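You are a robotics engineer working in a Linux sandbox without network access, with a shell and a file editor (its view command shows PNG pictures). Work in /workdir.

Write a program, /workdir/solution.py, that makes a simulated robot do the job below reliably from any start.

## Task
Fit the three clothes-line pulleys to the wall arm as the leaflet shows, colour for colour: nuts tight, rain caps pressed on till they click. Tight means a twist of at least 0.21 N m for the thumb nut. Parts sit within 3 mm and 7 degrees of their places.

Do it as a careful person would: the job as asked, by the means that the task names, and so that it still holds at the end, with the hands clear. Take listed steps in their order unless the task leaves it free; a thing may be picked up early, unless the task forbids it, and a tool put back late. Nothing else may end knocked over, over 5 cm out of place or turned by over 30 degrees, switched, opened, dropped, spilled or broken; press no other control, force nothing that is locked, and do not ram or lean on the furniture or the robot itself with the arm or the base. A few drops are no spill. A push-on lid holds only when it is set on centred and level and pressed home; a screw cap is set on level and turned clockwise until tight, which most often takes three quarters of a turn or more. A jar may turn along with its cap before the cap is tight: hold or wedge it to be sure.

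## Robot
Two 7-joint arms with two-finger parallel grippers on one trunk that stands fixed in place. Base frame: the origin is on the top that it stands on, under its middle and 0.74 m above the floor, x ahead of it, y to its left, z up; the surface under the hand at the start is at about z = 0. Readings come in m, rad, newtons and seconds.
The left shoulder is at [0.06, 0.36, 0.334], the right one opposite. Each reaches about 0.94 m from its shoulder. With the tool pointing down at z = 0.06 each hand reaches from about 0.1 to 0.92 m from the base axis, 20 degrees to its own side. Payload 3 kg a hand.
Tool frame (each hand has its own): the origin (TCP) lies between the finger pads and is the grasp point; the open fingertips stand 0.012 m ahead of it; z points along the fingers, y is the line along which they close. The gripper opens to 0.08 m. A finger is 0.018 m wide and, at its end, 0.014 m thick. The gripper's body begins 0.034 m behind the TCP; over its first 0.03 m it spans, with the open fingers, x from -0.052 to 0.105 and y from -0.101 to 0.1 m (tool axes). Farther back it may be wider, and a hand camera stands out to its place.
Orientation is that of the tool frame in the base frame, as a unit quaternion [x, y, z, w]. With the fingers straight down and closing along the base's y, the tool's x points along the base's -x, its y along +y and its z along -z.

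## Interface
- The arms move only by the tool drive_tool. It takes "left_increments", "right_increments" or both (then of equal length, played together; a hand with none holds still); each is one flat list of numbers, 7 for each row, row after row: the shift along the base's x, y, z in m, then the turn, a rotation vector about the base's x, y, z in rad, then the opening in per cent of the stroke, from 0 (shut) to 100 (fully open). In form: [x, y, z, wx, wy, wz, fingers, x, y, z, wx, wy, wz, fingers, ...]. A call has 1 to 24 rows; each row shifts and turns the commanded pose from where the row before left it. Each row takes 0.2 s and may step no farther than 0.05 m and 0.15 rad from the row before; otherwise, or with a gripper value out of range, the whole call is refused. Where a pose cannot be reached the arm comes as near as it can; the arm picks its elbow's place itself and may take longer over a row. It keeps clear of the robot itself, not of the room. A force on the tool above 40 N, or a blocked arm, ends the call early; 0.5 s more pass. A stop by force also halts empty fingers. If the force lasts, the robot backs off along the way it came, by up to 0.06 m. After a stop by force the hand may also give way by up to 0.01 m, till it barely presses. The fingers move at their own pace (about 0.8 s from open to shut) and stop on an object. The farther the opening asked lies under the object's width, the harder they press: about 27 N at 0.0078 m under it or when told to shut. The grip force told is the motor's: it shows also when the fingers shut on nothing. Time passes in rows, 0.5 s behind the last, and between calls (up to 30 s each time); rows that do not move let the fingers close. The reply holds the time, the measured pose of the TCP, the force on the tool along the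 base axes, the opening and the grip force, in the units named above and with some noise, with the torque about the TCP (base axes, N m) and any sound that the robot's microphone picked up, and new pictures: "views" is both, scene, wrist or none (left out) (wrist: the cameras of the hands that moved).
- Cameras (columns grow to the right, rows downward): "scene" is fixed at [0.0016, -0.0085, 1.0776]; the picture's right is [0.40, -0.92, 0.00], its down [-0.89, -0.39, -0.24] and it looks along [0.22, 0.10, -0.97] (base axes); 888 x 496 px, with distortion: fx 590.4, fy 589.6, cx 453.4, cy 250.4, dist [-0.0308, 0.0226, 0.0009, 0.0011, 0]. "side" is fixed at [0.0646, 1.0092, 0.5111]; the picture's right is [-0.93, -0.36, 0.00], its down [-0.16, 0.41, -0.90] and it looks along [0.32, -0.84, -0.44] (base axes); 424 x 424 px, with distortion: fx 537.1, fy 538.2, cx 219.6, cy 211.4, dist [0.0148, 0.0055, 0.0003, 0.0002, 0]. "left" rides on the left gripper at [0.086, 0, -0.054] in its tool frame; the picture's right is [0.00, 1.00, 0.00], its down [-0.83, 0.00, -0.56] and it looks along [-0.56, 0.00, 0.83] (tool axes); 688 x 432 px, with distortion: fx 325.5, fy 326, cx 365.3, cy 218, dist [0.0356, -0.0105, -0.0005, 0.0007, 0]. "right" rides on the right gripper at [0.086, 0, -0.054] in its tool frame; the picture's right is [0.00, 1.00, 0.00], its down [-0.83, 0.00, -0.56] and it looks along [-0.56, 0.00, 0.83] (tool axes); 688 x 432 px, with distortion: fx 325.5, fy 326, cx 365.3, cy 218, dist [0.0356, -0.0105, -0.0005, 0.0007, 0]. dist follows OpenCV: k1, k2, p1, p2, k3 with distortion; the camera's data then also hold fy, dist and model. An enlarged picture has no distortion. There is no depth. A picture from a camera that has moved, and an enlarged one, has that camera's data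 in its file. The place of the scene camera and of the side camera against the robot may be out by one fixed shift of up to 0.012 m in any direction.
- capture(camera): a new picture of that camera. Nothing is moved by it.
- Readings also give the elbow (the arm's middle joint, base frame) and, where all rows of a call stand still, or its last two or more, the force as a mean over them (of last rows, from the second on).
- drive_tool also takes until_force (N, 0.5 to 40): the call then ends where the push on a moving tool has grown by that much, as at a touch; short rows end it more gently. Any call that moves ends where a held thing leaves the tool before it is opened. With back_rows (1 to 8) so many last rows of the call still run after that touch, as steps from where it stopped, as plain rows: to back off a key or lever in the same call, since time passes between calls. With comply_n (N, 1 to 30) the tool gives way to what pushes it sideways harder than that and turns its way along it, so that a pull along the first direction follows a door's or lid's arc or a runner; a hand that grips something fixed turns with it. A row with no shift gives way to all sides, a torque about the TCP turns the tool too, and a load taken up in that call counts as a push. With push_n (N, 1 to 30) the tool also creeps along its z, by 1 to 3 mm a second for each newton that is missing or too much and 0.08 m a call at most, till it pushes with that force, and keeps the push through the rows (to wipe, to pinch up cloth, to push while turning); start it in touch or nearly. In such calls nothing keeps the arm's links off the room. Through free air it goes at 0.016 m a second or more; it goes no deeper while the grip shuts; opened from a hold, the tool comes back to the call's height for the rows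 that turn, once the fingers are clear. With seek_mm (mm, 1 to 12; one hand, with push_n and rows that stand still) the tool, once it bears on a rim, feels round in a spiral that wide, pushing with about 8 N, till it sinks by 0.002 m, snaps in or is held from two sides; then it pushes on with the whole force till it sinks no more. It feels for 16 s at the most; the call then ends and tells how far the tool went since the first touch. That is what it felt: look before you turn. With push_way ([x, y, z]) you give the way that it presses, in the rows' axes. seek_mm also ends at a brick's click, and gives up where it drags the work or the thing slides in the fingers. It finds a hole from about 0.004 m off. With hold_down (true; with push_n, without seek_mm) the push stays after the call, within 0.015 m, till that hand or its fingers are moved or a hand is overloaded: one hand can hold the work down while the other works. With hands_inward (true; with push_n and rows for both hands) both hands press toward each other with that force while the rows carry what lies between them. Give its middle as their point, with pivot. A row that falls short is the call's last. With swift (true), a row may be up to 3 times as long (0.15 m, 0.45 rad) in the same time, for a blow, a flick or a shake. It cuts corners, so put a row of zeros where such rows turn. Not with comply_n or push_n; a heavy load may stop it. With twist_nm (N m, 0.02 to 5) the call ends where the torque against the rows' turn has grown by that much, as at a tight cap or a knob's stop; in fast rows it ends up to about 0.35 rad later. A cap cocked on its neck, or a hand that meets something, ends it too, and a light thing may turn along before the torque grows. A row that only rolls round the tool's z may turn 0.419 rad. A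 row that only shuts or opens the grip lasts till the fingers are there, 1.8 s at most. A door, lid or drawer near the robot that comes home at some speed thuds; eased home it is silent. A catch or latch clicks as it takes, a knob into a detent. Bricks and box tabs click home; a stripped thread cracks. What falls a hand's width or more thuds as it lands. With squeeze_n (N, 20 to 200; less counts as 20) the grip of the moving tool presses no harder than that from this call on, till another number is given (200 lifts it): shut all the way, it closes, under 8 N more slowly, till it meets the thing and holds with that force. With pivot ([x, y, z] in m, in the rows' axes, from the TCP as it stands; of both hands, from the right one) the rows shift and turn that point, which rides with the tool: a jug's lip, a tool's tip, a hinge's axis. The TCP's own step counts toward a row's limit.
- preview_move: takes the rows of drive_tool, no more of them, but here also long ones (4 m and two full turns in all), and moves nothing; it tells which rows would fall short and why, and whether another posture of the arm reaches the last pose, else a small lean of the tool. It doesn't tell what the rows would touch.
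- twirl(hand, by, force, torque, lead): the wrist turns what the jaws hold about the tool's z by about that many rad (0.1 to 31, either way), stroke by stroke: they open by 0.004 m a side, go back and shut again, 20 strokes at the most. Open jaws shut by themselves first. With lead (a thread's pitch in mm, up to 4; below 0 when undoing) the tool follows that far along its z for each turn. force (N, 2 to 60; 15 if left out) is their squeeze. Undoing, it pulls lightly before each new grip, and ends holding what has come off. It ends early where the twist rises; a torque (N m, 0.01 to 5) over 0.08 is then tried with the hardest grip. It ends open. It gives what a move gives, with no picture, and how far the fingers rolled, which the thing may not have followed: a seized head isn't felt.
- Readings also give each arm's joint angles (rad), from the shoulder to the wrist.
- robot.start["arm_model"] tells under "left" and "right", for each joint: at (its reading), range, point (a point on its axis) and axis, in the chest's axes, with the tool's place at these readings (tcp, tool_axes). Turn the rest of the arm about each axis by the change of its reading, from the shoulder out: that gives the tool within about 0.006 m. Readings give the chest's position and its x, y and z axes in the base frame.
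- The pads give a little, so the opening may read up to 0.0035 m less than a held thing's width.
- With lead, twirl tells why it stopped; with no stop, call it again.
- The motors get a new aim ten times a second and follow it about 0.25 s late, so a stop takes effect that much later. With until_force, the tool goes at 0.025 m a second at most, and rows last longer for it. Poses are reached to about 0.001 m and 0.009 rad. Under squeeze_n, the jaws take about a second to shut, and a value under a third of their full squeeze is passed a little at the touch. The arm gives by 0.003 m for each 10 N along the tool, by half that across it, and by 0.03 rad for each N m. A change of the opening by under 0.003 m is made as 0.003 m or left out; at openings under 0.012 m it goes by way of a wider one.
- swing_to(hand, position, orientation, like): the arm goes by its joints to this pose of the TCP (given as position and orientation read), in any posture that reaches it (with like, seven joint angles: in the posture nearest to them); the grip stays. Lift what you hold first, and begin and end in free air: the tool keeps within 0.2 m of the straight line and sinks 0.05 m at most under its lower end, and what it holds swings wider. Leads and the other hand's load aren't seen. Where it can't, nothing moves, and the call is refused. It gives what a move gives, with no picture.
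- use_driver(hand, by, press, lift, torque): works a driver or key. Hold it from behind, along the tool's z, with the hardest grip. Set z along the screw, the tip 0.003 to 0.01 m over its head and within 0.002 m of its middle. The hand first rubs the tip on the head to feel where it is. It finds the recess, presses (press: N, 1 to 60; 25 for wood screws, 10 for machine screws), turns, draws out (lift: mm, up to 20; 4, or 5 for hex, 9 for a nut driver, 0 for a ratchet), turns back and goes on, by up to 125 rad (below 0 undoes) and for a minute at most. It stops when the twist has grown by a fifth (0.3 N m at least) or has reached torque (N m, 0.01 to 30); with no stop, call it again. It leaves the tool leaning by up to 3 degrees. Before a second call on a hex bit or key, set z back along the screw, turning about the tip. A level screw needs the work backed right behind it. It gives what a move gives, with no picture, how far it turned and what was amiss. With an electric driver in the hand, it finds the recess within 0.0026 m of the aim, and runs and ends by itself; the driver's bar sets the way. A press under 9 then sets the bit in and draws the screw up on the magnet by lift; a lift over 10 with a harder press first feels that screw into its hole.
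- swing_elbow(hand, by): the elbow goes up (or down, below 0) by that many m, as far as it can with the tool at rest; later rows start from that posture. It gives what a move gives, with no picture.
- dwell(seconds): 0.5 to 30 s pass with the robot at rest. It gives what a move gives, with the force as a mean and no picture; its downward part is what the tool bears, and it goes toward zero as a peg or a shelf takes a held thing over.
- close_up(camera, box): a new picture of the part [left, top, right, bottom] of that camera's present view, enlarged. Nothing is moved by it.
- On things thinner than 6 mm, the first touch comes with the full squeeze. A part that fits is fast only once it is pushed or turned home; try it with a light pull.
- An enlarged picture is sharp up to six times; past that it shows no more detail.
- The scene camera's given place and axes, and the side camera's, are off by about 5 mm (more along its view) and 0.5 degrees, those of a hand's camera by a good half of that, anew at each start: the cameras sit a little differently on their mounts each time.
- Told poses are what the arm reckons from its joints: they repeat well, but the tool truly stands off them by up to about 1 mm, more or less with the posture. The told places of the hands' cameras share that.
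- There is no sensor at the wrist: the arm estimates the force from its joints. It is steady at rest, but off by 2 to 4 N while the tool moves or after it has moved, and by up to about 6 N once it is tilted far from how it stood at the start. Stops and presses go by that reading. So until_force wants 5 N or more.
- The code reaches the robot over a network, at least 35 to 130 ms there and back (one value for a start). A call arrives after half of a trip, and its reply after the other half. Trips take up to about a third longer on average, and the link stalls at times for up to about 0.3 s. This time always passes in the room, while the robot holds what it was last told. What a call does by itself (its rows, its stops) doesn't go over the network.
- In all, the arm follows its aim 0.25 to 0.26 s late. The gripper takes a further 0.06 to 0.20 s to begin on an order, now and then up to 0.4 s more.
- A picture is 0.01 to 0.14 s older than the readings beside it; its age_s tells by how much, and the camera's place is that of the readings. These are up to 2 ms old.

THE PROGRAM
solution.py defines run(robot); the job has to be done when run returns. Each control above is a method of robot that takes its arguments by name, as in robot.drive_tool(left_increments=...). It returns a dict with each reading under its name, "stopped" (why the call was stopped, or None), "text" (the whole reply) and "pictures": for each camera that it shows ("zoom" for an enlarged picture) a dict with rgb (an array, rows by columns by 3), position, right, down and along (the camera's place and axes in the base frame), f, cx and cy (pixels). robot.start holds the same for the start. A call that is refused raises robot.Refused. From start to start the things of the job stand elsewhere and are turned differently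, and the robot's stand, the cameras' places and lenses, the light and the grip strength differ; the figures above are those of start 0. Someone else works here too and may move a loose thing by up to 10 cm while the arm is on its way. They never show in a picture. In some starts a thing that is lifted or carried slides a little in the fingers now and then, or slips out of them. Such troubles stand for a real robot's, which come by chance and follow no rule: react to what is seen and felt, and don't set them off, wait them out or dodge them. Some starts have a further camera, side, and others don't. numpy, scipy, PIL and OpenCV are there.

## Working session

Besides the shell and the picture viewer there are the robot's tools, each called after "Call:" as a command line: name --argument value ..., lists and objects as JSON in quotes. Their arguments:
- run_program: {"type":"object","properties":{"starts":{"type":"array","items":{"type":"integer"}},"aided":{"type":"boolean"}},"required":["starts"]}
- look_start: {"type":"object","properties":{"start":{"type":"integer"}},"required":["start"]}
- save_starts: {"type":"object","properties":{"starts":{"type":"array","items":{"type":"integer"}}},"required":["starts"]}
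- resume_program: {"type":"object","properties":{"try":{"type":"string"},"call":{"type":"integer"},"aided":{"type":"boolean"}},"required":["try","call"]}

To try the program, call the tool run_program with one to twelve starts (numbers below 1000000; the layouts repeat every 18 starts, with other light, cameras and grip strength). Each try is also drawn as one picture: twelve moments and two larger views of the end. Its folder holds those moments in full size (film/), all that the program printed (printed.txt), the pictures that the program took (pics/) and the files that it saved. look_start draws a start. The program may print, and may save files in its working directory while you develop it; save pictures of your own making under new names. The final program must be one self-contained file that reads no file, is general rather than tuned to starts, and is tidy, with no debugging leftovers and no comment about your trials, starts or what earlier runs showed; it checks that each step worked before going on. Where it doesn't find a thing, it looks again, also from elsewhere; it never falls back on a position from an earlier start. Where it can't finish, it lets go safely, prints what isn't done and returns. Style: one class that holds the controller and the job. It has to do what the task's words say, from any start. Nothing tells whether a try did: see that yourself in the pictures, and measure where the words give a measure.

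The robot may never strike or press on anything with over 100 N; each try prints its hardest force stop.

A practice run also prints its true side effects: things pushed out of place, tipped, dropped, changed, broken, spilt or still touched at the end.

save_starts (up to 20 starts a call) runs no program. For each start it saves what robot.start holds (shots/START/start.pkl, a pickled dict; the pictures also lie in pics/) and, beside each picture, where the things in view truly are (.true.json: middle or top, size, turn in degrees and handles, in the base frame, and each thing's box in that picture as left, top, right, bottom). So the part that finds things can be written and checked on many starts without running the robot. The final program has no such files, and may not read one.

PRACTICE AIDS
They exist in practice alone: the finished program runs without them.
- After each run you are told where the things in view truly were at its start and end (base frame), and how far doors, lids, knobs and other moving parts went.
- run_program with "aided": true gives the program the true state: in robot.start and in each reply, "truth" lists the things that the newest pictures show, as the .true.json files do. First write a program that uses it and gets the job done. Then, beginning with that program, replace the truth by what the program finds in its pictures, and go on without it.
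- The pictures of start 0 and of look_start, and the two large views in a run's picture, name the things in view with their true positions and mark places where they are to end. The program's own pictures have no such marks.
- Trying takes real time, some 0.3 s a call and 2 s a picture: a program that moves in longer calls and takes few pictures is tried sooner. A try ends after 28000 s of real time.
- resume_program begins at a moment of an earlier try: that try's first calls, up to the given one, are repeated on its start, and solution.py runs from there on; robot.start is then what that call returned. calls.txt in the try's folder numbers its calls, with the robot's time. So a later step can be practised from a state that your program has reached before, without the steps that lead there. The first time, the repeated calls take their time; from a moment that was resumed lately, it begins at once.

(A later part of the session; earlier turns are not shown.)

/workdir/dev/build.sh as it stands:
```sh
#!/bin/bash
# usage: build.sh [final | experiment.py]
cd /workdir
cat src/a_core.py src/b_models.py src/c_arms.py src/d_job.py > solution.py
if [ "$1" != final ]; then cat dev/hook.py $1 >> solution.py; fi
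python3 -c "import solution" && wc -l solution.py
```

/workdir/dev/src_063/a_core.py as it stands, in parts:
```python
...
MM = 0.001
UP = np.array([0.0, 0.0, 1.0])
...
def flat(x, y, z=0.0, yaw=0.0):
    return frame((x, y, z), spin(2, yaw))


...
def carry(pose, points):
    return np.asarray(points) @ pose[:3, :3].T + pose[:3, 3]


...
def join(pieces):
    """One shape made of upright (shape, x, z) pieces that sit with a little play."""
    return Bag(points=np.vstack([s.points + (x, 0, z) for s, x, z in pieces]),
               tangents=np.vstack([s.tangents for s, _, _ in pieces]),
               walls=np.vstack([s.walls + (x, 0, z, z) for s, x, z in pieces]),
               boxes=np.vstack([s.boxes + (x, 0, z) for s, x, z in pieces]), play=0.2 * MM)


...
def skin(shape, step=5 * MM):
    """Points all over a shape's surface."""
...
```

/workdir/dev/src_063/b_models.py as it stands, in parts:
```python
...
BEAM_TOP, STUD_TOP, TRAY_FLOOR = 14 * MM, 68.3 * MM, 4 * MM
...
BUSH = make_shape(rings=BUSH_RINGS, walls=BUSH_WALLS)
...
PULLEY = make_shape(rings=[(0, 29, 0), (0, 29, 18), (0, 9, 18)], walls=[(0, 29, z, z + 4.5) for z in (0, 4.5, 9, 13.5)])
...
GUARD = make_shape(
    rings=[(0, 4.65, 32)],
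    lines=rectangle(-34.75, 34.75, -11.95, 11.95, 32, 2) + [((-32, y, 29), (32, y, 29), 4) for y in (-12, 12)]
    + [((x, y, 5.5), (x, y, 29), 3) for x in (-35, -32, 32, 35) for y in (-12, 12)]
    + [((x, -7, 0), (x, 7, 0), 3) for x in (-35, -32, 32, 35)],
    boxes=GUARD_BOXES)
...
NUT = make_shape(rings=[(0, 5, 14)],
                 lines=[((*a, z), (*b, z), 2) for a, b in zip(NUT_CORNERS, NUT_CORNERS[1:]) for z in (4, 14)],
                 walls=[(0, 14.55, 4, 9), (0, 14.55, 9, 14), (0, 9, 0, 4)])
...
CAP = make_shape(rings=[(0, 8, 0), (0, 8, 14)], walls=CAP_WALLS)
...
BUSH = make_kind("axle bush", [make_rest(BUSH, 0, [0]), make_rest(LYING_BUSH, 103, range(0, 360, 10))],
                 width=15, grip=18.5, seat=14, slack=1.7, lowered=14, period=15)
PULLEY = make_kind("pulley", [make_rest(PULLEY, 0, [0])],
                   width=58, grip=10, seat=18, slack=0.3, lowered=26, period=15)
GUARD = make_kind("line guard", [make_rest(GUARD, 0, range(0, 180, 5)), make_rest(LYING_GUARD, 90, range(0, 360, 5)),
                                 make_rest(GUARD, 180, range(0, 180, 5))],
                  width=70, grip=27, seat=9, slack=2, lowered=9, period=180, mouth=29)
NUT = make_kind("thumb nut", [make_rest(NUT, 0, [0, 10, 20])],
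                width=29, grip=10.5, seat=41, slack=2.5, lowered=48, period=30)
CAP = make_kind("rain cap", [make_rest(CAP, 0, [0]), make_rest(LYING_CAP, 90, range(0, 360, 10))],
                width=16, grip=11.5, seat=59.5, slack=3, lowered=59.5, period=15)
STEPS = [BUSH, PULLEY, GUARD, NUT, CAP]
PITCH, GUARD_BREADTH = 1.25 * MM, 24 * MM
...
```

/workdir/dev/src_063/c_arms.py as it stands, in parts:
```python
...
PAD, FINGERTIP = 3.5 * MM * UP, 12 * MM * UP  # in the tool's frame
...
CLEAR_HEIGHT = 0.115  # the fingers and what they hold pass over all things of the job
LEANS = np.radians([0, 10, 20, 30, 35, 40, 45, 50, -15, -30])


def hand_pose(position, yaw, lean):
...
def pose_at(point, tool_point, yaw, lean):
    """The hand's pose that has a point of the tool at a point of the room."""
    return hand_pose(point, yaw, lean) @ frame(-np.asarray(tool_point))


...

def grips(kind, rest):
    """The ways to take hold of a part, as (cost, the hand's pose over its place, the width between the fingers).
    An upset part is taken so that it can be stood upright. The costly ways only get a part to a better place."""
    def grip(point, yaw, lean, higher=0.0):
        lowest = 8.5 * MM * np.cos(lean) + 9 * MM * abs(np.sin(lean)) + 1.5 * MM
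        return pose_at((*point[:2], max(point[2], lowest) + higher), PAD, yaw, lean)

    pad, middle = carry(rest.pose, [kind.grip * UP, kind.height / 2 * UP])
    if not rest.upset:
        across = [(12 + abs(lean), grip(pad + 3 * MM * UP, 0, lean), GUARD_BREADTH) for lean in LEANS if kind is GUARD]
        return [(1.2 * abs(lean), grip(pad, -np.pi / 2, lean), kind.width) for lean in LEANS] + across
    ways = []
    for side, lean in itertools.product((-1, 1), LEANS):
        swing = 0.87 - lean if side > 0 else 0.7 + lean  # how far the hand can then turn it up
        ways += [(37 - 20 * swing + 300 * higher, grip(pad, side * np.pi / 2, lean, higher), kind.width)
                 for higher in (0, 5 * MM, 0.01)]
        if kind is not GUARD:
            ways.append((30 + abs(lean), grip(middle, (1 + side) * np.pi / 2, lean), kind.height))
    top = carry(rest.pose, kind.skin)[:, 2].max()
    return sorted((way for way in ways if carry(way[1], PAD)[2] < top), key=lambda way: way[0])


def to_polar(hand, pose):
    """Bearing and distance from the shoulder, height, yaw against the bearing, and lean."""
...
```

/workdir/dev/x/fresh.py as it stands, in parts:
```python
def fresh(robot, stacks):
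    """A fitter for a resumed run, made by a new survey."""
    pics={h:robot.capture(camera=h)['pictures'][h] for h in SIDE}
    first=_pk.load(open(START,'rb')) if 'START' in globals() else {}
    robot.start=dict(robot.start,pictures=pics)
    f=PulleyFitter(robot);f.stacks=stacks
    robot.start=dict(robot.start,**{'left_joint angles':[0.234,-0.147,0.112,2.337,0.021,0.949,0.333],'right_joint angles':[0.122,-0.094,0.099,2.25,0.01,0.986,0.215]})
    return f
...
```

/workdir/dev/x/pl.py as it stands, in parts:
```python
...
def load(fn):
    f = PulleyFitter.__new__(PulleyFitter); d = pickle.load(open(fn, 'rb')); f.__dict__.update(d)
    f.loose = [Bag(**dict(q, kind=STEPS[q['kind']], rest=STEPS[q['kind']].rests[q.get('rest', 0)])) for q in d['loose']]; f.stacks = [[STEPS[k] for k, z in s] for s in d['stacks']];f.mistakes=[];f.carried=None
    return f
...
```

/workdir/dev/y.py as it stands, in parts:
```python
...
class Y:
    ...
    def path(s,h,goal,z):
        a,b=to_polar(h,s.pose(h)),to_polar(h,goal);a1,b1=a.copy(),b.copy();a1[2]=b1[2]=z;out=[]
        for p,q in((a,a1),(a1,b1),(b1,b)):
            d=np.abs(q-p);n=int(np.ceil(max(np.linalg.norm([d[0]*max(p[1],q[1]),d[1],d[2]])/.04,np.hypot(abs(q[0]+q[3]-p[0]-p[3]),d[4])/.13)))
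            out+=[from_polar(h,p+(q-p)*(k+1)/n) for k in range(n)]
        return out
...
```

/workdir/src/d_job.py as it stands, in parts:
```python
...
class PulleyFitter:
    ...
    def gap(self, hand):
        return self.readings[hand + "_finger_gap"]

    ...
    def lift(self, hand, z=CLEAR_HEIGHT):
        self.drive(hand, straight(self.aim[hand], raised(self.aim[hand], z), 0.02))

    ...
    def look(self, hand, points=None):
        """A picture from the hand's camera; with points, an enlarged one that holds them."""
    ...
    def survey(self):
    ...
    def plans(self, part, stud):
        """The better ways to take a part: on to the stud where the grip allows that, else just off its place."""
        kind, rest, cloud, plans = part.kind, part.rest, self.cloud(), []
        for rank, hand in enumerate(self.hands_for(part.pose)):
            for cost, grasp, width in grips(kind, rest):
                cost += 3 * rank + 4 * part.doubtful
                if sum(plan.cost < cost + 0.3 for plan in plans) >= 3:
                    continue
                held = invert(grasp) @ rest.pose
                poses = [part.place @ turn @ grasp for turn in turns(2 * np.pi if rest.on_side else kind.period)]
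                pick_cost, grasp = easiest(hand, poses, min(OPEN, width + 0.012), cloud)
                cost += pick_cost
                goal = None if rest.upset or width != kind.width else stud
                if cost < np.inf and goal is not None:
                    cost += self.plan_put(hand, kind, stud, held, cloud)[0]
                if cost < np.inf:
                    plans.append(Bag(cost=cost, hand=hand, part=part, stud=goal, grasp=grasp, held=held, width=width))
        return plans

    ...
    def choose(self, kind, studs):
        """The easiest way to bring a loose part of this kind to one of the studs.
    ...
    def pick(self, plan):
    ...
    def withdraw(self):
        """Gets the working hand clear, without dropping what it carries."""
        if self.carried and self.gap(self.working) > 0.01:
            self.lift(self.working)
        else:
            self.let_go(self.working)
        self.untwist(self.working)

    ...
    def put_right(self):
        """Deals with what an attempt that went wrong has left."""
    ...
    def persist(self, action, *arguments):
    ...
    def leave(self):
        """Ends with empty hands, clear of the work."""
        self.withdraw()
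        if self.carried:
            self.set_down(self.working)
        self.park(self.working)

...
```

```bash
cd /workdir; cat src/b_models.py; cat dev/hook.py; cat dev/x/fresh.py; cat dev/x/u1.py; ls runs | tail -20
```

```text
# ---------------------------------------------------------------- the things of the job (mm)

ROOM_FREEDOM = [0.01, 0.01, 4 * MM, 0.004, 0.004, 0.1]
LEVEL_FREEDOM = [4 * MM, 4 * MM, 2 * MM, 1e-4, 1e-4, 0.1]
STUDS = np.array([-100, 0, 100])
BEAM_TOP, STUD_TOP, TRAY_FLOOR = 14 * MM, 68.3 * MM, 4 * MM
BEAM_ENDS, BEAM_HALF = (-160 * MM, 155 * MM), 20 * MM  # from its rib to its tip
WALL_ARM = make_shape(
    rings=[(x, 3, 68.3) for x in STUDS],
    lines=[edge for x in STUDS for s in (-33.5, 33.5)
           for edge in rectangle(x + s - 2.25, x + s + 2.25, -7.65, 7.65, 14, 2)]
    + [((-195, y, 14), (155, y, 14), 7) for y in (-20, 20)] + [((155, -20, 14), (155, 20, 14), 4)]
    + rectangle(-205, -200, -60, 60, 60, 6),
    walls=[(x, 4, 14, 67.3) for x in STUDS],
    boxes=[((-200, -20, 0), (155, 20, 14)), ((-205, -60, 0), (-200, 60, 60)),
           *[((-200, -2, 14), (-200 + 11 * k, 2, 64 - 10 * k)) for k in (1, 2, 3, 4)]])
TRAY = make_shape(
    lines=[((-128, y, 14), (128, y, 14), 8) for y in (-93.5, -90, 90, 93.5)]
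    + [((x, -77, 14), (x, 77, 14), 6) for x in (-144.5, -141, 141, 144.5)],
    boxes=[((x - 3, -93.5, 0), (x + 3, 93.5, 14)) for x in (-141.5, 141.5)]
    + [((-144.5, y - 3, 0), (144.5, y + 3, 14)) for y in (-90.5, 90.5)])
BUSH_RINGS = [(0, 13, 0), (0, 13, 4), (0, 6.8, 24), (0, 4.25, 24)]
BUSH_WALLS = [(0, 13, 0, 4), (0, 7.5, 4, 23.2), (0, 6.8, 23, 24)]
BUSH = make_shape(rings=BUSH_RINGS, walls=BUSH_WALLS)
LYING_BUSH = make_shape(rings=BUSH_RINGS[:3], walls=BUSH_WALLS, step=3)
PULLEY = make_shape(rings=[(0, 29, 0), (0, 29, 18), (0, 9, 18)], walls=[(0, 29, z, z + 4.5) for z in (0, 4.5, 9, 13.5)])
GUARD_BOXES = [((-35, -12, 29), (35, 12, 32)),
               *[((x - 1.5, -w, z), (x + 1.5, w, 32)) for x in (-33.5, 33.5) for w, z in ((12, 5.5), (7, 0))]]
GUARD = make_shape(
    rings=[(0, 4.65, 32)],
    lines=rectangle(-34.75, 34.75, -11.95, 11.95, 32, 2) + [((-32, y, 29), (32, y, 29), 4) for y in (-12, 12)]
    + [((x, y, 5.5), (x, y, 29), 3) for x in (-35, -32, 32, 35) for y in (-12, 12)]
    + [((x, -7, 0), (x, 7, 0), 3) for x in (-35, -32, 32, 35)],
    boxes=GUARD_BOXES)
LYING_GUARD = make_shape(
    lines=[((-35, 12, 32), (35, 12, 32), 3), ((-32, 12, 29), (32, 12, 29), 3)]
    + [((x, y, low), (x, y, high), 2) for x in (-35, -32, 32, 35) for y, low, high in ((12, 5.5, 29), (7, 0, 5))],
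    boxes=GUARD_BOXES)
NUT_CORNERS = 15 * spin(2, np.radians(np.arange(15, 400, 30)))[:, :2, 0]
NUT = make_shape(rings=[(0, 5, 14)],
                 lines=[((*a, z), (*b, z), 2) for a, b in zip(NUT_CORNERS, NUT_CORNERS[1:]) for z in (4, 14)],
                 walls=[(0, 14.55, 4, 9), (0, 14.55, 9, 14), (0, 9, 0, 4)])
CAP_WALLS = [(0, 8, 0, 14), (0, 5.5, 14, 15.8), (0, 3, 15, 17)]
CAP_DOME = [(x, 0, 4.8 + np.sqrt(149 - x * x)) for x in np.linspace(-8, 8, 6)]
CAP = make_shape(rings=[(0, 8, 0), (0, 8, 14)], walls=CAP_WALLS)
LYING_CAP = make_shape(rings=[(0, 8, 0)], lines=zip(CAP_DOME, CAP_DOME[1:]), walls=CAP_WALLS[:1])


class Kind(Bag):
    __eq__, __hash__ = object.__eq__, object.__hash__


def make_rest(shape, tilt, yaws):
    """A way to stand or lie, tilted about the part's x: its pose over a level place on the floor,
    and the turns in which it has to be looked for."""
    axes = spin(0, np.radians(tilt))
    points = skin(shape) @ axes.T
    pose = frame((0, -points[:, 1].mean() * abs(axes[2, 1]), -points[:, 2].min()), axes)
    freedom = (np.reshape(LEVEL_FREEDOM, (2, 3)) @ np.abs(axes)).ravel() + (0, 0, 0, 0.03 if tilt else 0, 0, 0)
    return Bag(shape=shape, pose=pose, yaws=np.radians(yaws), upset=tilt > 0, on_side=0 < tilt < 180, freedom=freedom)


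def make_kind(name, rests, width, grip, seat, slack, lowered, period, mouth=0):
    """A kind of part: its width between the fingers, how far above its foot it is gripped, where its
    foot is when it is home, how much higher it may then seem, how low the fingers take it, the turn
    (degrees) that leaves it looking the same, and how far above its foot its hole begins."""
    points = skin(rests[0].shape)
    return Kind(name=name, shape=rests[0].shape, skin=points, height=points[:, 2].max(), rests=rests,
                width=width * MM, grip=grip * MM, seat=seat * MM, slack=slack * MM, lowered=lowered * MM,
                period=np.radians(period), mouth=mouth * MM)


BUSH = make_kind("axle bush", [make_rest(BUSH, 0, [0]), make_rest(LYING_BUSH, 103, range(0, 360, 10))],
                 width=15, grip=18.5, seat=14, slack=1.7, lowered=14, period=15)
PULLEY = make_kind("pulley", [make_rest(PULLEY, 0, [0])],
                   width=58, grip=10, seat=18, slack=0.3, lowered=26, period=15)
GUARD = make_kind("line guard", [make_rest(GUARD, 0, range(0, 180, 5)), make_rest(LYING_GUARD, 90, range(0, 360, 5)),
                                 make_rest(GUARD, 180, range(0, 180, 5))],
                  width=70, grip=27, seat=9, slack=2, lowered=9, period=180, mouth=29)
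NUT = make_kind("thumb nut", [make_rest(NUT, 0, [0, 10, 20])],
                width=29, grip=10.5, seat=41, slack=2.5, lowered=48, period=30)
CAP = make_kind("rain cap", [make_rest(CAP, 0, [0]), make_rest(LYING_CAP, 90, range(0, 360, 10))],
                width=16, grip=11.5, seat=59.5, slack=3, lowered=59.5, period=15)
STEPS = [BUSH, PULLEY, GUARD, NUT, CAP]
PITCH, GUARD_BREADTH = 1.25 * MM, 24 * MM
WALL_ARM_SKIN, TRAY_SKIN, TRAY_HALF = skin(WALL_ARM), skin(TRAY), (0.141, 0.09)
SHEET_CORNERS = [(0, -212, 1), (0, 212, 1), (152, 212, 264), (152, -212, 264)]
LEAFLET = make_shape(lines=[(SHEET_CORNERS[i - 1], SHEET_CORNERS[i], 8) for i in range(4)])
COLOURS = ("red", "green", "blue")


def on_sheet(across, up):
    """Points on the leaflet, in its frame, from mm across it and up its slope."""
    return np.stack(np.broadcast_arrays(up * 0.5, across, up * 0.866 + 1), -1) * MM


PLAN_PANEL = on_sheet(np.arange(-208, -96, 0.4), np.arange(25, 110, 0.4)[:, None])
SHEET_SKIN = on_sheet(np.linspace(-215, 215, 30), np.linspace(0, 308, 22)[:, None]).reshape(-1, 3)


def colour_of(view, kind, pose):
    """A pulley's colour, from its upper face; other parts are all alike."""
    if kind is not PULLEY:
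        return None
    face = carry(pose, spin(2, np.arange(24) * np.pi / 12) @ (0.019, 0, 0.018))
    pixels = project(view, face[in_sight(view, face)] if in_sight(view, face).any() else face)
    return COLOURS[np.median(sample(view.rgb, pixels[None])[0], 0).argmax()]


def read_plan(view, leaflet):
    """The pulleys' colours, from the wall plate on, in the leaflet's view from above; None if unclear."""
    panel = sample(view.rgb, project(view, carry(leaflet, PLAN_PANEL)))
    panel = cv2.GaussianBlur(panel.astype(np.float32), (0, 0), 1) + 1
    panel /= cv2.blur(cv2.morphologyEx(panel, cv2.MORPH_CLOSE, np.ones((61, 15))), (15, 15))
    ink = cv2.morphologyEx(np.uint8(panel.min(2) < 0.75), cv2.MORPH_CLOSE, np.ones((21, 1)))
    ink = cv2.morphologyEx(ink, cv2.MORPH_OPEN, np.ones((11, 11)))
    count, labels, stats, _ = cv2.connectedComponentsWithStats(ink)
    if count < 2:
        return None
    drawing = 1 + stats[1:, cv2.CC_STAT_AREA].argmax()
    left, _, width, height, _ = stats[drawing]
    places = []
    for channel in range(3):
        lead = (panel[..., channel] - np.delete(panel, channel, 2).max(2)) * (labels == drawing)
        columns = np.nonzero(lead > max(0.04, 0.6 * lead.max()))[1]
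        if len(columns) < 20:
            return None
        places.append((np.median(columns) - left) / width)
    spacing = np.diff(np.sort(places))
    if width < 3 * height or spacing.min() < 0.18 or spacing.max() > 0.38:
        return None
    towards_tip = np.sign(np.mean(places) - 0.5)  # the pulleys sit nearer to the tip than to the plate
    return [COLOURS[i] for i in np.argsort(towards_tip * np.array(places))]


# ======== dev hook (not part of the final program) ========
import os as _os, pickle as _pk, time as _tm, traceback as _tb
np.set_printoptions(precision=2, suppress=True, linewidth=200)
_LOG = []; _T0 = _tm.time()
_SELF = []
def _log(*a):
    if _LOG: print(*a, file=_LOG[0]); _LOG[0].flush()
def _p6(T): return np.r_[T[:3, 3] * 1000, np.degrees(rotvec(T[:3, :3]))].round(1)
def _fmt(x):
    if isinstance(x, np.ndarray) and x.shape == (4, 4): return str(_p6(x))
    if isinstance(x, Kind): return x.name
    if isinstance(x, Bag) and hasattr(x, 'grasp'): return 'plan(%s %s %s stud %s polar %s)' % (x.hand, x.part.kind.name, x.part.colour, x.stud, (to_polar(x.hand, x.grasp) * [57.3, 1000, 1000, 57.3, 57.3]).round())
    if isinstance(x, Bag): return '.'
    if isinstance(x, (list, tuple)): return '(' + ', '.join(map(_fmt, x[:6])) + ')'
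    if isinstance(x, float): return '%.4f' % x
    return str(x)[:90]
class _Proxy:
    def __init__(s, r):
        s.r = r; s.start = r.start; s.Refused = r.Refused; s.n = 0; s.k = 0; s.truth = None
        s.f = None if 'replay' in type(r).__dict__ else open('rec.pkl', 'wb'); s.save('start', {}, r.start)
    def save(s, name, kw, rep):
        if s.f:
            d = dict(rep); d['pictures'] = {k: {a: (b if a != 'rgb' else cv2.imencode('.jpg', b, [1, 97, cv2.IMWRITE_JPEG_SAMPLING_FACTOR, cv2.IMWRITE_JPEG_SAMPLING_FACTOR_444])[1] if False else None) for a, b in v.items()} for k, v in rep.get('pictures', {}).items()}
            _pk.dump((s.n, name, kw, d), s.f); s.f.flush()
    def __getattr__(s, name):
        def call(**kw):
            try: rep = getattr(s.r, name)(**kw)
            except s.Refused as e:
                s.n += 1; _log('   #%d REFUSED' % s.n, name, e); raise
            s.n += 1; s.save(name, kw, rep)
            s.k += len(rep.get('pictures', {}))
            if rep.get('truth'): s.truth = rep['truth']
            if name == 'drive_tool':
                h = 'left' if 'left_increments' in kw else 'right'; inc = np.reshape(kw[h + '_increments'], (-1, 7))
                _log('   #%d t%.0f %s n%d d%s w%.2f g%.0f' % (s.n, rep['time'], h[0], len(inc), (inc[:, :3].sum(0) * 1000).round(1), inc[:, 5].sum(), inc[-1, 6]), {k: v for k, v in kw.items() if 'incr' not in k} or '',
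                     '->', (np.array(rep[h + '_position']) * 1000).round(1), 'F', rep[h + '_contact_force'], 'Tz', rep[h + '_wrist_torque'][2], 'gap %.1f' % (rep[h + '_finger_gap'] * 1000), rep[h + '_gripper_force'],
                     (rep['stopped'] or '')[:110], [l for l in rep['text'].splitlines() if l.startswith('heard')] or '')
            elif name == 'preview_move': _log('   #%d preview' % s.n, rep['text'][:200])
            else: _log('   #%d' % s.n, name, kw.get('box', ''), 'P%d' % s.k, (rep.get('stopped') or '')[:200])
            return rep
        return call
def _wrap(name):
    f = getattr(PulleyFitter, name)
    def g(self, *a, **k):
        if name in ('choose', 'make_fast') and _LF and not _os.path.exists('state_%d.pkl' % _PX[0].n): _pk.dump(dict({a: b for a, b in self.__dict__.items() if a not in ('robot', 'readings', 'loose', 'stacks', 'mistakes', 'carried') and not callable(b)}, readings={a: b for a, b in self.readings.items() if a != 'pictures'}, loose=[dict(p.__dict__, kind=STEPS.index(p.kind), rest=[r is p.rest for r in p.kind.rests].index(True)) for p in self.loose], stacks=[[(STEPS.index(k), 0) for k in s] for s in self.stacks], lens={h: (v.rgb.shape, v.lens) for h, v in self.lens.items()}), open('state_%d.pkl' % _PX[0].n, 'wb'))
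        _log('>', name, _fmt(a), '[%.0f/%.0f]' % (_tm.time() - _T0, _tm.process_time())); r = f(self, *a, **k)
        if r is not None: _log('<', name, _fmt(r))
        if name == 'scan': _log('  loose', [(p.kind.name.split()[-1], p.colour or '', *(p.place[:2, 3] * 1000).round().astype(int).tolist(), int(np.degrees(tilt_of(p.pose))), '?' * int(p.doubtful)) for p in self.loose])
        return r
    setattr(PulleyFitter, name, g)
for _n in dir(PulleyFitter):
    if _n in 'find_arm read_leaflet calibrate scan choose pick put line_up measure_held see_on_stud put_again press turn_nut reseat_guard make_fast search_for make_room fit_parts let_go twist_held set_down thread_on untwist withdraw'.split(): _wrap(_n)
_locate0 = locate
def locate(shape, poses, views, half, step, *a, **k):
    r = _locate0(shape, poses, views, half, step, *a, **k)
    import sys
    who = sys._getframe(1).f_code.co_name
    if who != 'candidates':
        _log('     locate', who, _p6(r[0]), 'share %.2f' % r[1], 'L%d' % _dump(who, shape, poses, views, half, step, a, k, r))
    return r
_NL = [0]; _LF = []
def _dump(who, shape, poses, views, half, step, a, k, r):
    _NL[0] += 1
    if _LF:
        _pk.dump(dict(i=_NL[0], who=who, shape=shape, poses=poses, views=[dict(k=v.k, pose=v.pose, screens=v.screens, meta=v.meta) for v in views], half=half, step=step, a=a, kw=k, r=r, truth=_PX[0].truth, n=_PX[0].n), _LF[0]); _LF[0].flush()
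    return _NL[0]
_PX = []
_make_view0 = make_view
def make_view(picture, *a):
    v = _make_view0(picture, *a); v.k = _PX[0].k if _PX else -1; v.meta = {a: b for a, b in picture.items() if a != 'rgb'}
    return v
_spot0 = PulleyFitter.spot_parts
def _spot(self, view, middle, half):
    _dump('spot_parts', None, middle, [view], half, 0, (), {}, None); return _spot0(self, view, middle, half)
PulleyFitter.spot_parts = _spot
def run(robot):
    _LOG[:] = [open(getattr(robot, 'logname', None) if 'replay' in type(robot).__dict__ else 'log.txt', 'w')]
    p = _Proxy(robot); _PX[:] = [p]; _LF[:] = [open('loc.pkl', 'wb')]
    try:
        if 'STATE' in globals():
            f = PulleyFitter.__new__(PulleyFitter); d = _pk.load(open(STATE, 'rb')); f.__dict__.update(d); f.robot = p
            f.loose = [Bag(**dict(q, kind=STEPS[q['kind']], rest=STEPS[q['kind']].rests[q.get('rest', 0)], place=q.get('place', q['pose']))) for q in d['loose']]; f.stacks = [[STEPS[k] for k, z in s] for s in d['stacks']]
            f.mistakes, f.carried, f.begun, f.unclear, f.clicked = [], None, d.get('begun'), d.get('unclear', []), d.get('clicked', False); f.mount = {h: frame(m[:3, 3], turned(rotvec(m[:3, :3]))) for h, m in f.mount.items()}; f.tool = {h: frame(m[:3, 3], turned(rotvec(m[:3, :3]))) for h, m in f.tool.items()}; d['aim'] = {h: frame(m[:3, 3], turned(rotvec(m[:3, :3]))) for h, m in d['aim'].items()}
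            f.lens = {h: Bag(rgb=np.zeros(v[0], np.uint8), lens=v[1]) for h, v in d['lens'].items()}; f.survey = lambda: None; f.aim = d.get('aim', dict(f.tool))
        else: f = PulleyFitter(p)
        globals().get('experiment', PulleyFitter.run)(f)
    except Exception:
        _log(_tb.format_exc()); print(_tb.format_exc().splitlines()[-1][:200])
def fresh(robot, stacks):
    """A fitter for a resumed run, made by a new survey."""
    pics={h:robot.capture(camera=h)['pictures'][h] for h in SIDE}
    first=_pk.load(open(START,'rb')) if 'START' in globals() else {}
    robot.start=dict(robot.start,pictures=pics)
    f=PulleyFitter(robot);f.stacks=stacks
    robot.start=dict(robot.start,**{'left_joint angles':[0.234,-0.147,0.112,2.337,0.021,0.949,0.333],'right_joint angles':[0.122,-0.094,0.099,2.25,0.01,0.986,0.215]})
    return f
def run(robot):
    _LOG[:]=[open('log.txt','w')];p=_Proxy(robot);_PX[:]=[p];_LF[:]=[open('loc.pkl','wb')]
    try: experiment(p)
    except Exception:
        _log(_tb.format_exc());print(_tb.format_exc().splitlines()[-1][:200])
import sys,json,glob,os;sys.path.insert(0,'/workdir')
from solution import *
np.set_printoptions(precision=2,suppress=True,linewidth=160)
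def pol(h,T): return (to_polar(h,T)*[57.3,1000,1000,57.3,57.3]).round()
f=PulleyFitter.__new__(PulleyFitter);f.stacks=[STEPS[:2],STEPS[:1],STEPS[:2]];f.arm=flat(.343,.034,0,np.radians(-88));f.trays=[flat(.322,.3735,0,np.radians(1))];f.leaflet=flat(.5,.06)
pl=flat(.222,.332,TRAY_FLOOR);part=Bag(kind=PULLEY,rest=PULLEY.rests[0],place=pl,pose=pl,doubtful=False,colour='red');f.loose=[part]
print([(p.hand,round(p.cost,1),pol(p.hand,p.grasp)) for p in f.plans(part,1)],[(p.hand,round(p.cost,1)) for p in f.plans(part,None)])
cloud=f.cloud()
for hand in SIDE:
    for cost,g,w in grips(PULLEY,part.rest):
        R=[(min(joint_room(hand,p),joint_room(hand,raised(p))),clearance(p,.07,cloud)*1000,pol(hand,p)[3]) for p in [pl@t@g for t in turns(PULLEY.period)]]
        ok=[r for r in R if r[0]>.045]
        print(hand,pol(hand,pl@g)[4],len(ok),np.array(max(ok,key=lambda r:r[1])) if ok else '', 'free:',sum(r[1]>.5 for r in R),'best room',np.array(max([r for r in R if r[1]>.5],default=())))
058_start50013
058_start50014
058_start50015
058_start50016
059_start50007
060_start40009
061_start40009
062_start30005
063_start60007
063_start60008
063_start60009
063_start60010
063_start60011
063_start60012
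063_start60013
063_start60014
063_start60015
063_start60016
063_start60017
063_start60018
```

```bash
cd /workdir; python3 dev/x/u1.py; ls shots | head -30 | tr '\n' ' '; echo; python3 - <<'E'
import json,glob
f=sorted(glob.glob('/workdir/shots/0/pics/*.true.json'))
print(f)
d=json.load(open([x for x in f if 'scene' in x][0]))
print(json.dumps(d)[:2500])
E
nproc
```

```text
[('left', np.float64(4.1), array([-10., 167.,  20., -20.,  40.])), ('left', np.float64(5.3), array([ -9., 166.,  20.,  39.,  45.])), ('left', np.float64(4.2), array([ -9., 166.,  20.,  39.,  50.])), ('right', np.float64(5.9), array([ 77., 711.,  18.,  73.,  -0.])), ('right', np.float64(6.1), array([  77.,  711.,   19., -107.,   10.])), ('right', np.float64(6.2), array([  77.,  710.,   20., -107.,   20.])), ('right', np.float64(6.3), array([  77.,  710.,   20., -107.,   30.])), ('right', np.float64(6.4), array([  77.,  710.,   20., -107.,   35.])), ('right', np.float64(6.5), array([  77.,  710.,   20., -107.,   40.])), ('right', np.float64(6.1), array([ 77., 710.,  19.,  73., -15.]))] [('left', np.float64(3.8)), ('left', np.float64(5.0)), ('left', np.float64(3.9)), ('right', np.float64(5.3)), ('right', np.float64(5.6)), ('right', np.float64(5.9)), ('right', np.float64(6.1)), ('right', np.float64(6.2)), ('right', np.float64(6.3)), ('right', np.float64(5.6))]
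left -0.0 0  free: 1 best room [  -0.44    1.15 -200.  ]
left 10.0 0  free: 1 best room [ -0.28   1.15 -20.  ]
left 20.0 0  free: 1 best room [ -0.15   1.15 -20.  ]
left 30.0 0  free: 1 best room [ -0.03   1.15 -20.  ]
left 35.0 0  free: 1 best room [  0.03   1.15 -20.  ]
left 40.0 6 [  0.08   1.15 -20.  ] free: 1 best room [  0.08   1.15 -20.  ]
left 45.0 8 [ 0.1   0.71 39.  ] free: 1 best room [ 0.1   0.71 39.  ]
left 50.0 10 [ 0.15  0.99 39.  ] free: 1 best room [ 0.15  0.99 39.  ]
left -15.0 0  free: 1 best room [  -0.22    1.15 -200.  ]
left -30.0 0  free: 0 best room []
right -0.0 23 [ 0.79  1.15 73.  ] free: 1 best room [ 0.79  1.15 73.  ]
right 10.0 24 [   0.68    1.15 -107.  ] free: 1 best room [   0.68    1.15 -107.  ]
right 20.0 24 [   0.72    1.15 -107.  ] free: 1 best room [   0.72    1.15 -107.  ]
right 30.0 17 [   0.79    1.15 -107.  ] free: 1 best room [   0.79    1.15 -107.  ]
right 35.0 15 [   0.78    1.15 -107.  ] free: 1 best room [   0.78    1.15 -107.  ]
right 40.0 12 [   0.76    1.15 -107.  ] free: 1 best room [   0.76    1.15 -107.  ]
right 45.0 10 [   0.72   -1.01 -107.  ] free: 1 best room [ -0.98   0.71 -47.  ]
right 50.0 10 [  0.1   -5.57 223.  ] free: 1 best room [ -1.     0.99 -47.  ]
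right -15.0 23 [ 0.81  1.15 73.  ] free: 1 best room [ 0.81  1.15 73.  ]
right -30.0 15 [  0.51  -1.71 118.  ] free: 0 best room []
0 1 10 11 12 13 14 15 16 17 2 3 4 5 6 7 8 9 
['/workdir/shots/0/pics/000_left.true.json', '/workdir/shots/0/pics/000_right.true.json', '/workdir/shots/0/pics/000_scene.true.json', '/workdir/shots/0/pics/000_side.true.json']
{"time_s": 0.0, "things": [{"name": "wall arm", "centre": [0.345, 0.185, 0.034], "size": [0.36, 0.12, 0.068], "yaw": -87.0, "tilt": 0, "foot_top_z": [0.0, 0.068], "box": [328, 114, 522, 225]}, {"name": "axle bush", "centre": [0.253, 0.428, 0.016], "size": [0.026, 0.026, 0.024], "yaw": -90.0, "tilt": 0, "foot_top_z": [0.004, 0.028], "box": [291, 170, 305, 184]}, {"name": "green pulley", "centre": [0.437, 0.515, 0.013], "size": [0.058, 0.058, 0.018], "yaw": -90.0, "tilt": 0, "foot_top_z": [0.004, 0.022], "box": [285, 66, 316, 97]}, {"name": "line guard", "centre": [0.219, -0.098, 0.02], "size": [0.07, 0.024, 0.032], "yaw": -4.0, "tilt": 0, "foot_top_z": [0.004, 0.036], "box": [530, 279, 560, 320]}, {"name": "axle bush", "centre": [0.345, 0.428, 0.016], "size": [0.026, 0.026, 0.024], "yaw": -90.0, "tilt": 0, "foot_top_z": [0.004, 0.028], "box": [312, 130, 327, 144]}, {"name": "red pulley", "centre": [0.253, 0.515, 0.013], "size": [0.058, 0.058, 0.018], "yaw": -90.0, "tilt": 0, "foot_top_z": [0.004, 0.022], "box": [242, 144, 274, 175]}, {"name": "line guard", "centre": [0.318, -0.105, 0.02], "size": [0.07, 0.024, 0.032], "yaw": -4.0, "tilt": 0, "foot_top_z": [0.004, 0.036], "box": [553, 231, 583, 273]}, {"name": "axle bush", "centre": [0.437, 0.428, 0.016], "size": [0.026, 0.026, 0.024], "yaw": -90.0, "tilt": 0, "foot_top_z": [0.004, 0.028], "box": [333, 90, 347, 105]}, {"name": "blue pulley", "centre": [0.345, 0.515, 0.013],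 "size": [0.058, 0.058, 0.018], "yaw": -90.0, "tilt": 0, "foot_top_z": [0.004, 0.022], "box": [264, 104, 295, 136]}, {"name": "line guard", "centre": [0.417, -0.113, 0.02], "size": [0.07, 0.024, 0.032], "yaw": -4.0, "tilt": 0, "foot_top_z": [0.004, 0.036], "box": [576, 187, 606, 227]}, {"name": "thumb nut", "centre": [0.222, -0.159, 0.011], "size": [0.03, 0.03, 0.014], "yaw": -94.0, "tilt": 0, "foot_top_z": [0.004, 0.018], "box": [567, 304, 584, 320]}, {"name": "rain cap", "centre": [0.218, -0.212, 0.013], "size": [0.016, 0.016, 0.017], "yaw": -94.0, "tilt": 0, "foot_top_z": [0.004, 0.021], "box": [597, 321, 608, 331]}, {"name": "thumb nut", "centre": [0.314, -0.165, 0.011], "size": [0.03, 0.03, 0.014], "yaw": -94.0, "tilt": 0, "foot_top_z": [0.004, 0.018], "box": [588, 260, 606, 277]}, {"name": "rain cap", "centre": [0.31, -0.219, 0.013], "size": [0.016, 0.016, 0.017], "yaw": -94.0, "tilt": 0, "foot_top_z": [0.004, 0.021], "box": [618, 277, 629, 287]}, {"name": "thumb nut", "centre": [0.405, -0.172, 0.011], "size": [0.03, 0.03, 0.014], "y
2
```

```bash
cd /workdir; cat runs/063_start60016/printed.txt | head; sed -n 140,185p runs/063_start60016/calls.txt | cut -c1-170; ls runs/063_start60016
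```

```text
Trying again: the pulley is not where it was
Not finished: no pulley can be found and reached
Stud 1 from the wall plate still lacks: line guard, thumb nut, rain cap
Stud 2 from the wall plate still lacks: pulley, line guard, thumb nut, rain cap
Stud 3 from the wall plate still lacks: line guard, thumb nut, rain cap
140 260.5 s drive_tool
141 261.7 s drive_tool
142 267.1 s drive_tool
143 268.3 s drive_tool
144 273.7 s drive_tool
145 274.9 s drive_tool
146 279.1 s drive_tool
147 280.7 s drive_tool
148 282.1 s drive_tool
149 282.2 s close_up
150 282.3 s capture
151 283.3 s preview_move
152 288.8 s drive_tool
153 289.8 s drive_tool
154 289.9 s close_up
155 291.3 s drive_tool
156 293.5 s drive_tool
157 293.6 s close_up
158 294.7 s close_up
159 298.2 s drive_tool
160 298.3 s close_up
161 299.4 s close_up
162 303.6 s drive_tool
163 303.7 s close_up
164 304.8 s close_up
165 310.2 s drive_tool
166 310.2 s close_up
167 311.4 s close_up
168 315.4 s drive_tool
169 318.6 s drive_tool
170 318.7 s close_up
171 319.9 s close_up
172 323.9 s drive_tool
173 324.0 s close_up
174 325.1 s close_up
175 330.6 s drive_tool
176 330.6 s close_up
177 331.8 s close_up
178 335.9 s drive_tool
179 340.5 s drive_tool
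calls.txt
film
film.png
pics
printed.txt
solution.py
```

```bash
cd /workdir; python3 - <<'E'
import json,glob
for s in range(18):
    d=json.load(open('/workdir/shots/%d/pics/000_scene.true.json'%s))
    print(s,[(t['name'][:10],t['centre'][:2],t['yaw']) for t in d['things'] if 'tray' in t['name'] or 'arm' in t['name'] or 'leaf' in t['name']])
print({t['name'] for t in d['things']})
print([t for t in d['things'] if 'tray' in t['name']])
E
grep -n "def finger_shapes" -A14 src/a_core.py
```

```text
0 [('wall arm', [0.345, 0.185], -87.0)]
1 [('wall arm', [0.338, 0.162], -91.0)]
2 [('wall arm', [0.342, 0.167], -89.0)]
3 [('wall arm', [0.335, 0.17], -90.0)]
4 [('wall arm', [0.342, 0.06], -89.0)]
5 [('wall arm', [0.286, 0.189], -90.0)]
6 [('wall arm', [0.335, 0.17], -90.0)]
7 [('wall arm', [0.285, 0.17], -90.0)]
8 [('wall arm', [0.34, 0.106], -89.0)]
9 [('wall arm', [0.335, 0.17], -90.0)]
10 [('wall arm', [0.291, 0.081], -90.0)]
11 [('wall arm', [0.285, 0.17], -90.0)]
12 [('wall arm', [0.343, 0.187], -91.0)]
13 [('wall arm', [0.289, 0.106], -91.0)]
14 [('wall arm', [0.285, 0.12], -90.0)]
15 [('wall arm', [0.335, 0.17], -90.0)]
16 [('wall arm', [0.335, 0.17], -90.0)]
17 [('wall arm', [0.347, 0.163], -99.0)]
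{'axle bush', 'wall arm', 'green pulley', 'thumb nut', 'red pulley', 'rain cap', 'blue pulley', 'line guard'}
[]
203:def finger_shapes(gap):
204-    """The fingers at an opening: their edges as the hand's camera sees them, and their bodies."""
205-    def both(pairs):
206-        return [[(x, side * (y + gap / MM / 2), z) for x, y, z in pair] for pair in pairs for side in (-1, 1)]
207-    return make_shape(lines=both(FINGER_EDGES), step=1.0), make_shape(boxes=np.sort(both(FINGER_BOXES), 1))
208-
209-
210-# ---------------------------------------------------------------- pictures
211-
212-def make_view(picture):
213-    """An undistorted picture with its camera. Its screens are the (shape, pose) pairs that hide things in it."""
214-    u, _, vt = np.linalg.svd(np.array([picture["right"], picture["down"], picture["along"]]).T)
215-    lens = np.array([[picture["f"], 0, picture["cx"]], [0, picture.get("fy", picture["f"]), picture["cy"]], [0, 0, 1]])
216-    rgb = np.ascontiguousarray(picture["rgb"])
217-    if "dist" in picture:
```

```bash
cd /workdir; python3 - <<'E'
import re
p='src/c_arms.py';s=open(p).read()
old=s[s.index('def grips(kind, rest):'):s.index('    ways = []\n')]
new='''def grips(kind, rest):
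    """The ways to take hold of a part, as (cost, the hand's pose over its place, the width between the fingers).
    An upset part is taken so that it can be stood upright. A detour only gets a hemmed-in part to a better place:
    it takes a guard across its breadth, and the other parts above the tray's rim."""
    def grip(point, yaw, lean, higher=0.0):
        lowest = 8.5 * MM * np.cos(lean) + 9 * MM * abs(np.sin(lean)) + 1.5 * MM
        return pose_at((*point[:2], max(point[2], lowest) + higher), PAD, yaw, lean)

    pad, middle = carry(rest.pose, [kind.grip * UP, kind.height / 2 * UP])
    if not rest.upset:
        ways = [(1.2 * abs(lean), grip(pad, -np.pi / 2, lean), kind.width) for lean in LEANS]
        if kind is GUARD:
            return ways + [(DETOUR + abs(lean), grip(pad + 3 * MM * UP, 0, lean), GUARD_BREADTH) for lean in LEANS]
        return ways + [(DETOUR + 10 * abs(lean), grip(np.zeros(3), 0, lean, TRAY_DEPTH), kind.width) for lean in LEANS]
'''
s=s.replace(old,new)
s=s.replace("LEANS = np.radians([0, 10, 20, 30, 35, 40, 45, 50, -15, -30])\n","LEANS = np.radians([0, 10, 20, 30, 35, 40, 45, 50, -15, -30])\nDETOUR = 12  # the cost of setting a part down and taking it anew\n")
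open(p,'w').write(s)
p='src/b_models.py';s=open(p).read()
s=s.replace("BEAM_TOP, STUD_TOP, TRAY_FLOOR = 14 * MM, 68.3 * MM, 4 * MM","BEAM_TOP, STUD_TOP, TRAY_FLOOR, TRAY_DEPTH = 14 * MM, 68.3 * MM, 4 * MM, 10 * MM")
open(p,'w').write(s)
p='src/d_job.py';s=open(p).read()
s=s.replace('''            for cost, grasp, width in grips(kind, rest):
                cost += 3''','''            for cost, grasp, width in grips(kind, rest):
                goal = None if rest.upset or cost >= DETOUR else stud
                cost += 3''')
s=s.replace('''                goal = None if rest.upset or width != kind.width else stud
''','')
open(p,'w').write(s)
E
diff -r dev/src_063 src; cat src/a_core.py src/b_models.py src/c_arms.py src/d_job.py > dev/x/new_sol.py
cat > dev/x/u2.py <<'E'
import sys,importlib,time;sys.path[:0]=['/workdir/dev','/workdir/dev/x']
S=importlib.import_module(sys.argv[1]);globals().update({k:v for k,v in vars(S).items() if not k.startswith('__')})
def pol(h,T): return (to_polar(h,T)*[57.3,1000,1000,57.3,57.3]).round()
cases=[((.322,.3735),(.343,.034),[BUSH,PULLEY]),((.345,.485),(.345,.16),[BUSH,PULLEY]),((.285,.47),(.285,.145),[BUSH,PULLEY]),
       ((.315,-.16),(.345,.16),[NUT,CAP,GUARD]),((.32,-.28),(.343,.034),[NUT,CAP,GUARD]),((.27,-.24),(.291,.055),[NUT,CAP,GUARD])]
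for tray,arm,kinds in cases:
    for kind in kinds:
        f=PulleyFitter.__new__(PulleyFitter);f.stacks=[STEPS[:STEPS.index(kind)]]*3;f.arm=flat(*arm,0,-np.pi/2);f.trays=[flat(*tray)];f.leaflet=flat(.52,arm[1])
        rx,ry=np.abs(kind.skin[:,:2]).max(0)
        out=[]
        for sx in(-1,1):
            for sy in(-1,1):
                o=''
                for m in(.001,.004,.008):
                    pl=flat(tray[0]+sx*(.1385-rx-m),tray[1]+sy*(.0875-ry-m),TRAY_FLOOR)
                    part=Bag(kind=kind,rest=kind.rests[0],place=pl,pose=pl,doubtful=False,colour='red');f.loose=[part]
                    P=sorted(f.plans(part,1),key=lambda p:p.cost)
                    o+=' --   ' if not P else ' %s%s%-3d'%(P[0].hand[0],'D' if P[0].stud is None else 's',pol(P[0].hand,P[0].grasp)[4])
                out.append(o)
        print(tray,kind.name[-6:].ljust(6),'|'.join(out),flush=True)
E
(python3 dev/x/u2.py solution_063 > /tmp/old.txt &  python3 dev/x/u2.py new_sol > /tmp/new.txt; wait); cat /tmp/old.txt; echo; cat /tmp/new.txt
```

```text
diff -r dev/src_063/b_models.py src/b_models.py
8c8
< BEAM_TOP, STUD_TOP, TRAY_FLOOR = 14 * MM, 68.3 * MM, 4 * MM
---
> BEAM_TOP, STUD_TOP, TRAY_FLOOR, TRAY_DEPTH = 14 * MM, 68.3 * MM, 4 * MM, 10 * MM
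diff -r dev/src_063/c_arms.py src/c_arms.py
22a23
> DETOUR = 12  # the cost of setting a part down and taking it anew
42c43,44
<     An upset part is taken so that it can be stood upright. The costly ways only get a part to a better place."""
---
>     An upset part is taken so that it can be stood upright. A detour only gets a hemmed-in part to a better place:
>     it takes a guard across its breadth, and the other parts above the tray's rim."""
49,50c51,54
<         across = [(12 + abs(lean), grip(pad + 3 * MM * UP, 0, lean), GUARD_BREADTH) for lean in LEANS if kind is GUARD]
<         return [(1.2 * abs(lean), grip(pad, -np.pi / 2, lean), kind.width) for lean in LEANS] + across
---
>         ways = [(1.2 * abs(lean), grip(pad, -np.pi / 2, lean), kind.width) for lean in LEANS]
>         if kind is GUARD:
>             return ways + [(DETOUR + abs(lean), grip(pad + 3 * MM * UP, 0, lean), GUARD_BREADTH) for lean in LEANS]
>         return ways + [(DETOUR + 10 * abs(lean), grip(np.zeros(3), 0, lean, TRAY_DEPTH), kind.width) for lean in LEANS]
diff -r dev/src_063/d_job.py src/d_job.py
382a383
>                 goal = None if rest.upset or cost >= DETOUR else stud
390d390
<                 goal = None if rest.upset or width != kind.width else stud
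(0.322, 0.3735) e bush  --    --    --   | --    --    --   | --    --    --   | --    --    --   
(0.322, 0.3735) pulley  --    --    --   | --    --    --   | --    --    --   | --    --    --   
(0.345, 0.485) e bush  --    --    --   | --    --    --   | --    --    --   | --    --    --   
(0.345, 0.485) pulley  --    --    --   | --    --    --   | --    --    --   | --    --    --   
(0.285, 0.47) e bush  --    --    --   | --    --    --   | --    --    --   | --    --    --   
(0.285, 0.47) pulley  --    --    --   | --    --    --   | --    --    --   | --    --    --   
(0.315, -0.16) mb nut  --    --    --   | --    --    --   | --    --    --   | --    --    --   
(0.315, -0.16) in cap  --    --    --   | --    --    --   | --    --    --   | --    --    --   
(0.315, -0.16)  guard  rs45  rs45  rs45 | rs10  rs10  rs10 | rs0   rs0   rs0  | rs0   rs0   rs0  
(0.32, -0.28) mb nut  --    --    --   | --    --    --   | --    --    --   | --    --    --   
(0.32, -0.28) in cap  --    --    --   | --    --    --   | --    --    --   | --    --    --   
(0.32, -0.28)  guard  rD50  rD50  rD50 | rs40  rs40  rs40 | rs0   rs0   rs0  | rs0   rs0   rs0  
(0.27, -0.24) mb nut  --    --    --   | --    --    --   | --    --    --   | --    --    --   
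(0.27, -0.24) in cap  --    --    --   | --    --    --   | --    --    --   | --    --    --   
(0.27, -0.24)  guard  lD-15 rD50  rD50 | rs35  rs35  rs35 | rs0   rs0   rs0  | rs0   rs0   rs0  

(0.322, 0.3735) e bush  rD0   rD0   rD0  | rD10  rD10  rD10 | lD0   lD0   lD0  | lD0   lD0   lD0  
(0.322, 0.3735) pulley  rD0   rD0   rD0  | rD10  rD10  rD10 | lD0   lD0   lD0  | lD0   lD0   lD0  
(0.345, 0.485) e bush  rD0   rD0   rD10 | lD20  lD20  lD20 | lD0   lD0   lD0  | lD0   lD0   lD0  
(0.345, 0.485) pulley  rD10  rD10  rD-15| lD20  lD20  lD20 | lD0   lD0   lD0  | lD0   lD0   lD0  
(0.285, 0.47) e bush  rD-15 rD-15 rD-15| lD30  lD30  lD30 | lD0   lD0   lD0  | lD0   lD0   lD0  
(0.285, 0.47) pulley  rD0   rD0   rD0  | lD30  lD30  lD30 | lD0   lD0   lD0  | lD0   lD0   lD0  
(0.315, -0.16) mb nut  lD0   lD0   lD0  | rD0   rD0   rD0  | rD0   rD0   rD0  | rD0   rD0   rD0  
(0.315, -0.16) in cap  lD0   lD0   lD0  | rD0   rD0   rD0  | rD0   rD0   rD0  | rD0   rD0   rD0  
(0.315, -0.16)  guard  rs45  rs45  rs45 | rs10  rs10  rs10 | rs0   rs0   rs0  | rs0   rs0   rs0  
(0.32, -0.28) mb nut  lD0   lD0   lD0  | lD0   lD0   lD0  | rD0   rD0   rD0  | rD0   rD0   rD0  
(0.32, -0.28) in cap  lD0   lD0   lD0  | lD0   lD0   lD0  | rD0   rD0   rD0  | rD0   rD0   rD0  
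(0.32, -0.28)  guard  rD50  rD50  rD50 | rs40  rs40  rs40 | rs0   rs0   rs0  | rs0   rs0   rs0  
(0.27, -0.24) mb nut  lD-30 lD-15 lD-15| lD0   lD0   lD0  | rD0   rD0   rD0  | rD0   rD0   rD0  
(0.27, -0.24) in cap  lD20  lD-30 lD-30| lD0   lD0   lD0  | rD0   rD0   rD0  | rD0   rD0   rD0  
(0.27, -0.24)  guard  lD-15 rD50  rD50 | rs35  rs35  rs35 | rs0   rs0   rs0  | rs0   rs0   rs0  
```

```bash
cd /workdir; cp dev/x/fresh.py dev/x/u3.py; cat >> dev/x/u3.py <<'E'
def experiment(p):
    f=fresh(p,[[BUSH,PULLEY],[BUSH],[BUSH,PULLEY]])
    f.survey()
    f.persist(f.fit_parts,6)
    print('pulley fitted')
    g0=grips
    for kind,i in ((NUT,0),(CAP,0),(NUT,8),(CAP,2)):
        globals()['grips']=lambda k,r:[g0(k,r)[10+i]] if not r.upset else []
        plan=f.choose(kind,[0])
        globals()['grips']=g0
        if plan is None: print(kind.name,i,'no plan');continue
        try:
            f.unclear=[];f.pick(plan);print(kind.name,i,'gap',f.gap(plan.hand));f.lift(plan.hand);print('   lifted gap',f.gap(plan.hand));f.look(plan.hand);f.put_right()
        except Mishap as m:
            print(kind.name,i,m);f.withdraw()
    f.leave()
E
dev/build.sh dev/x/u3.py
```

```text
1630 solution.py
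```

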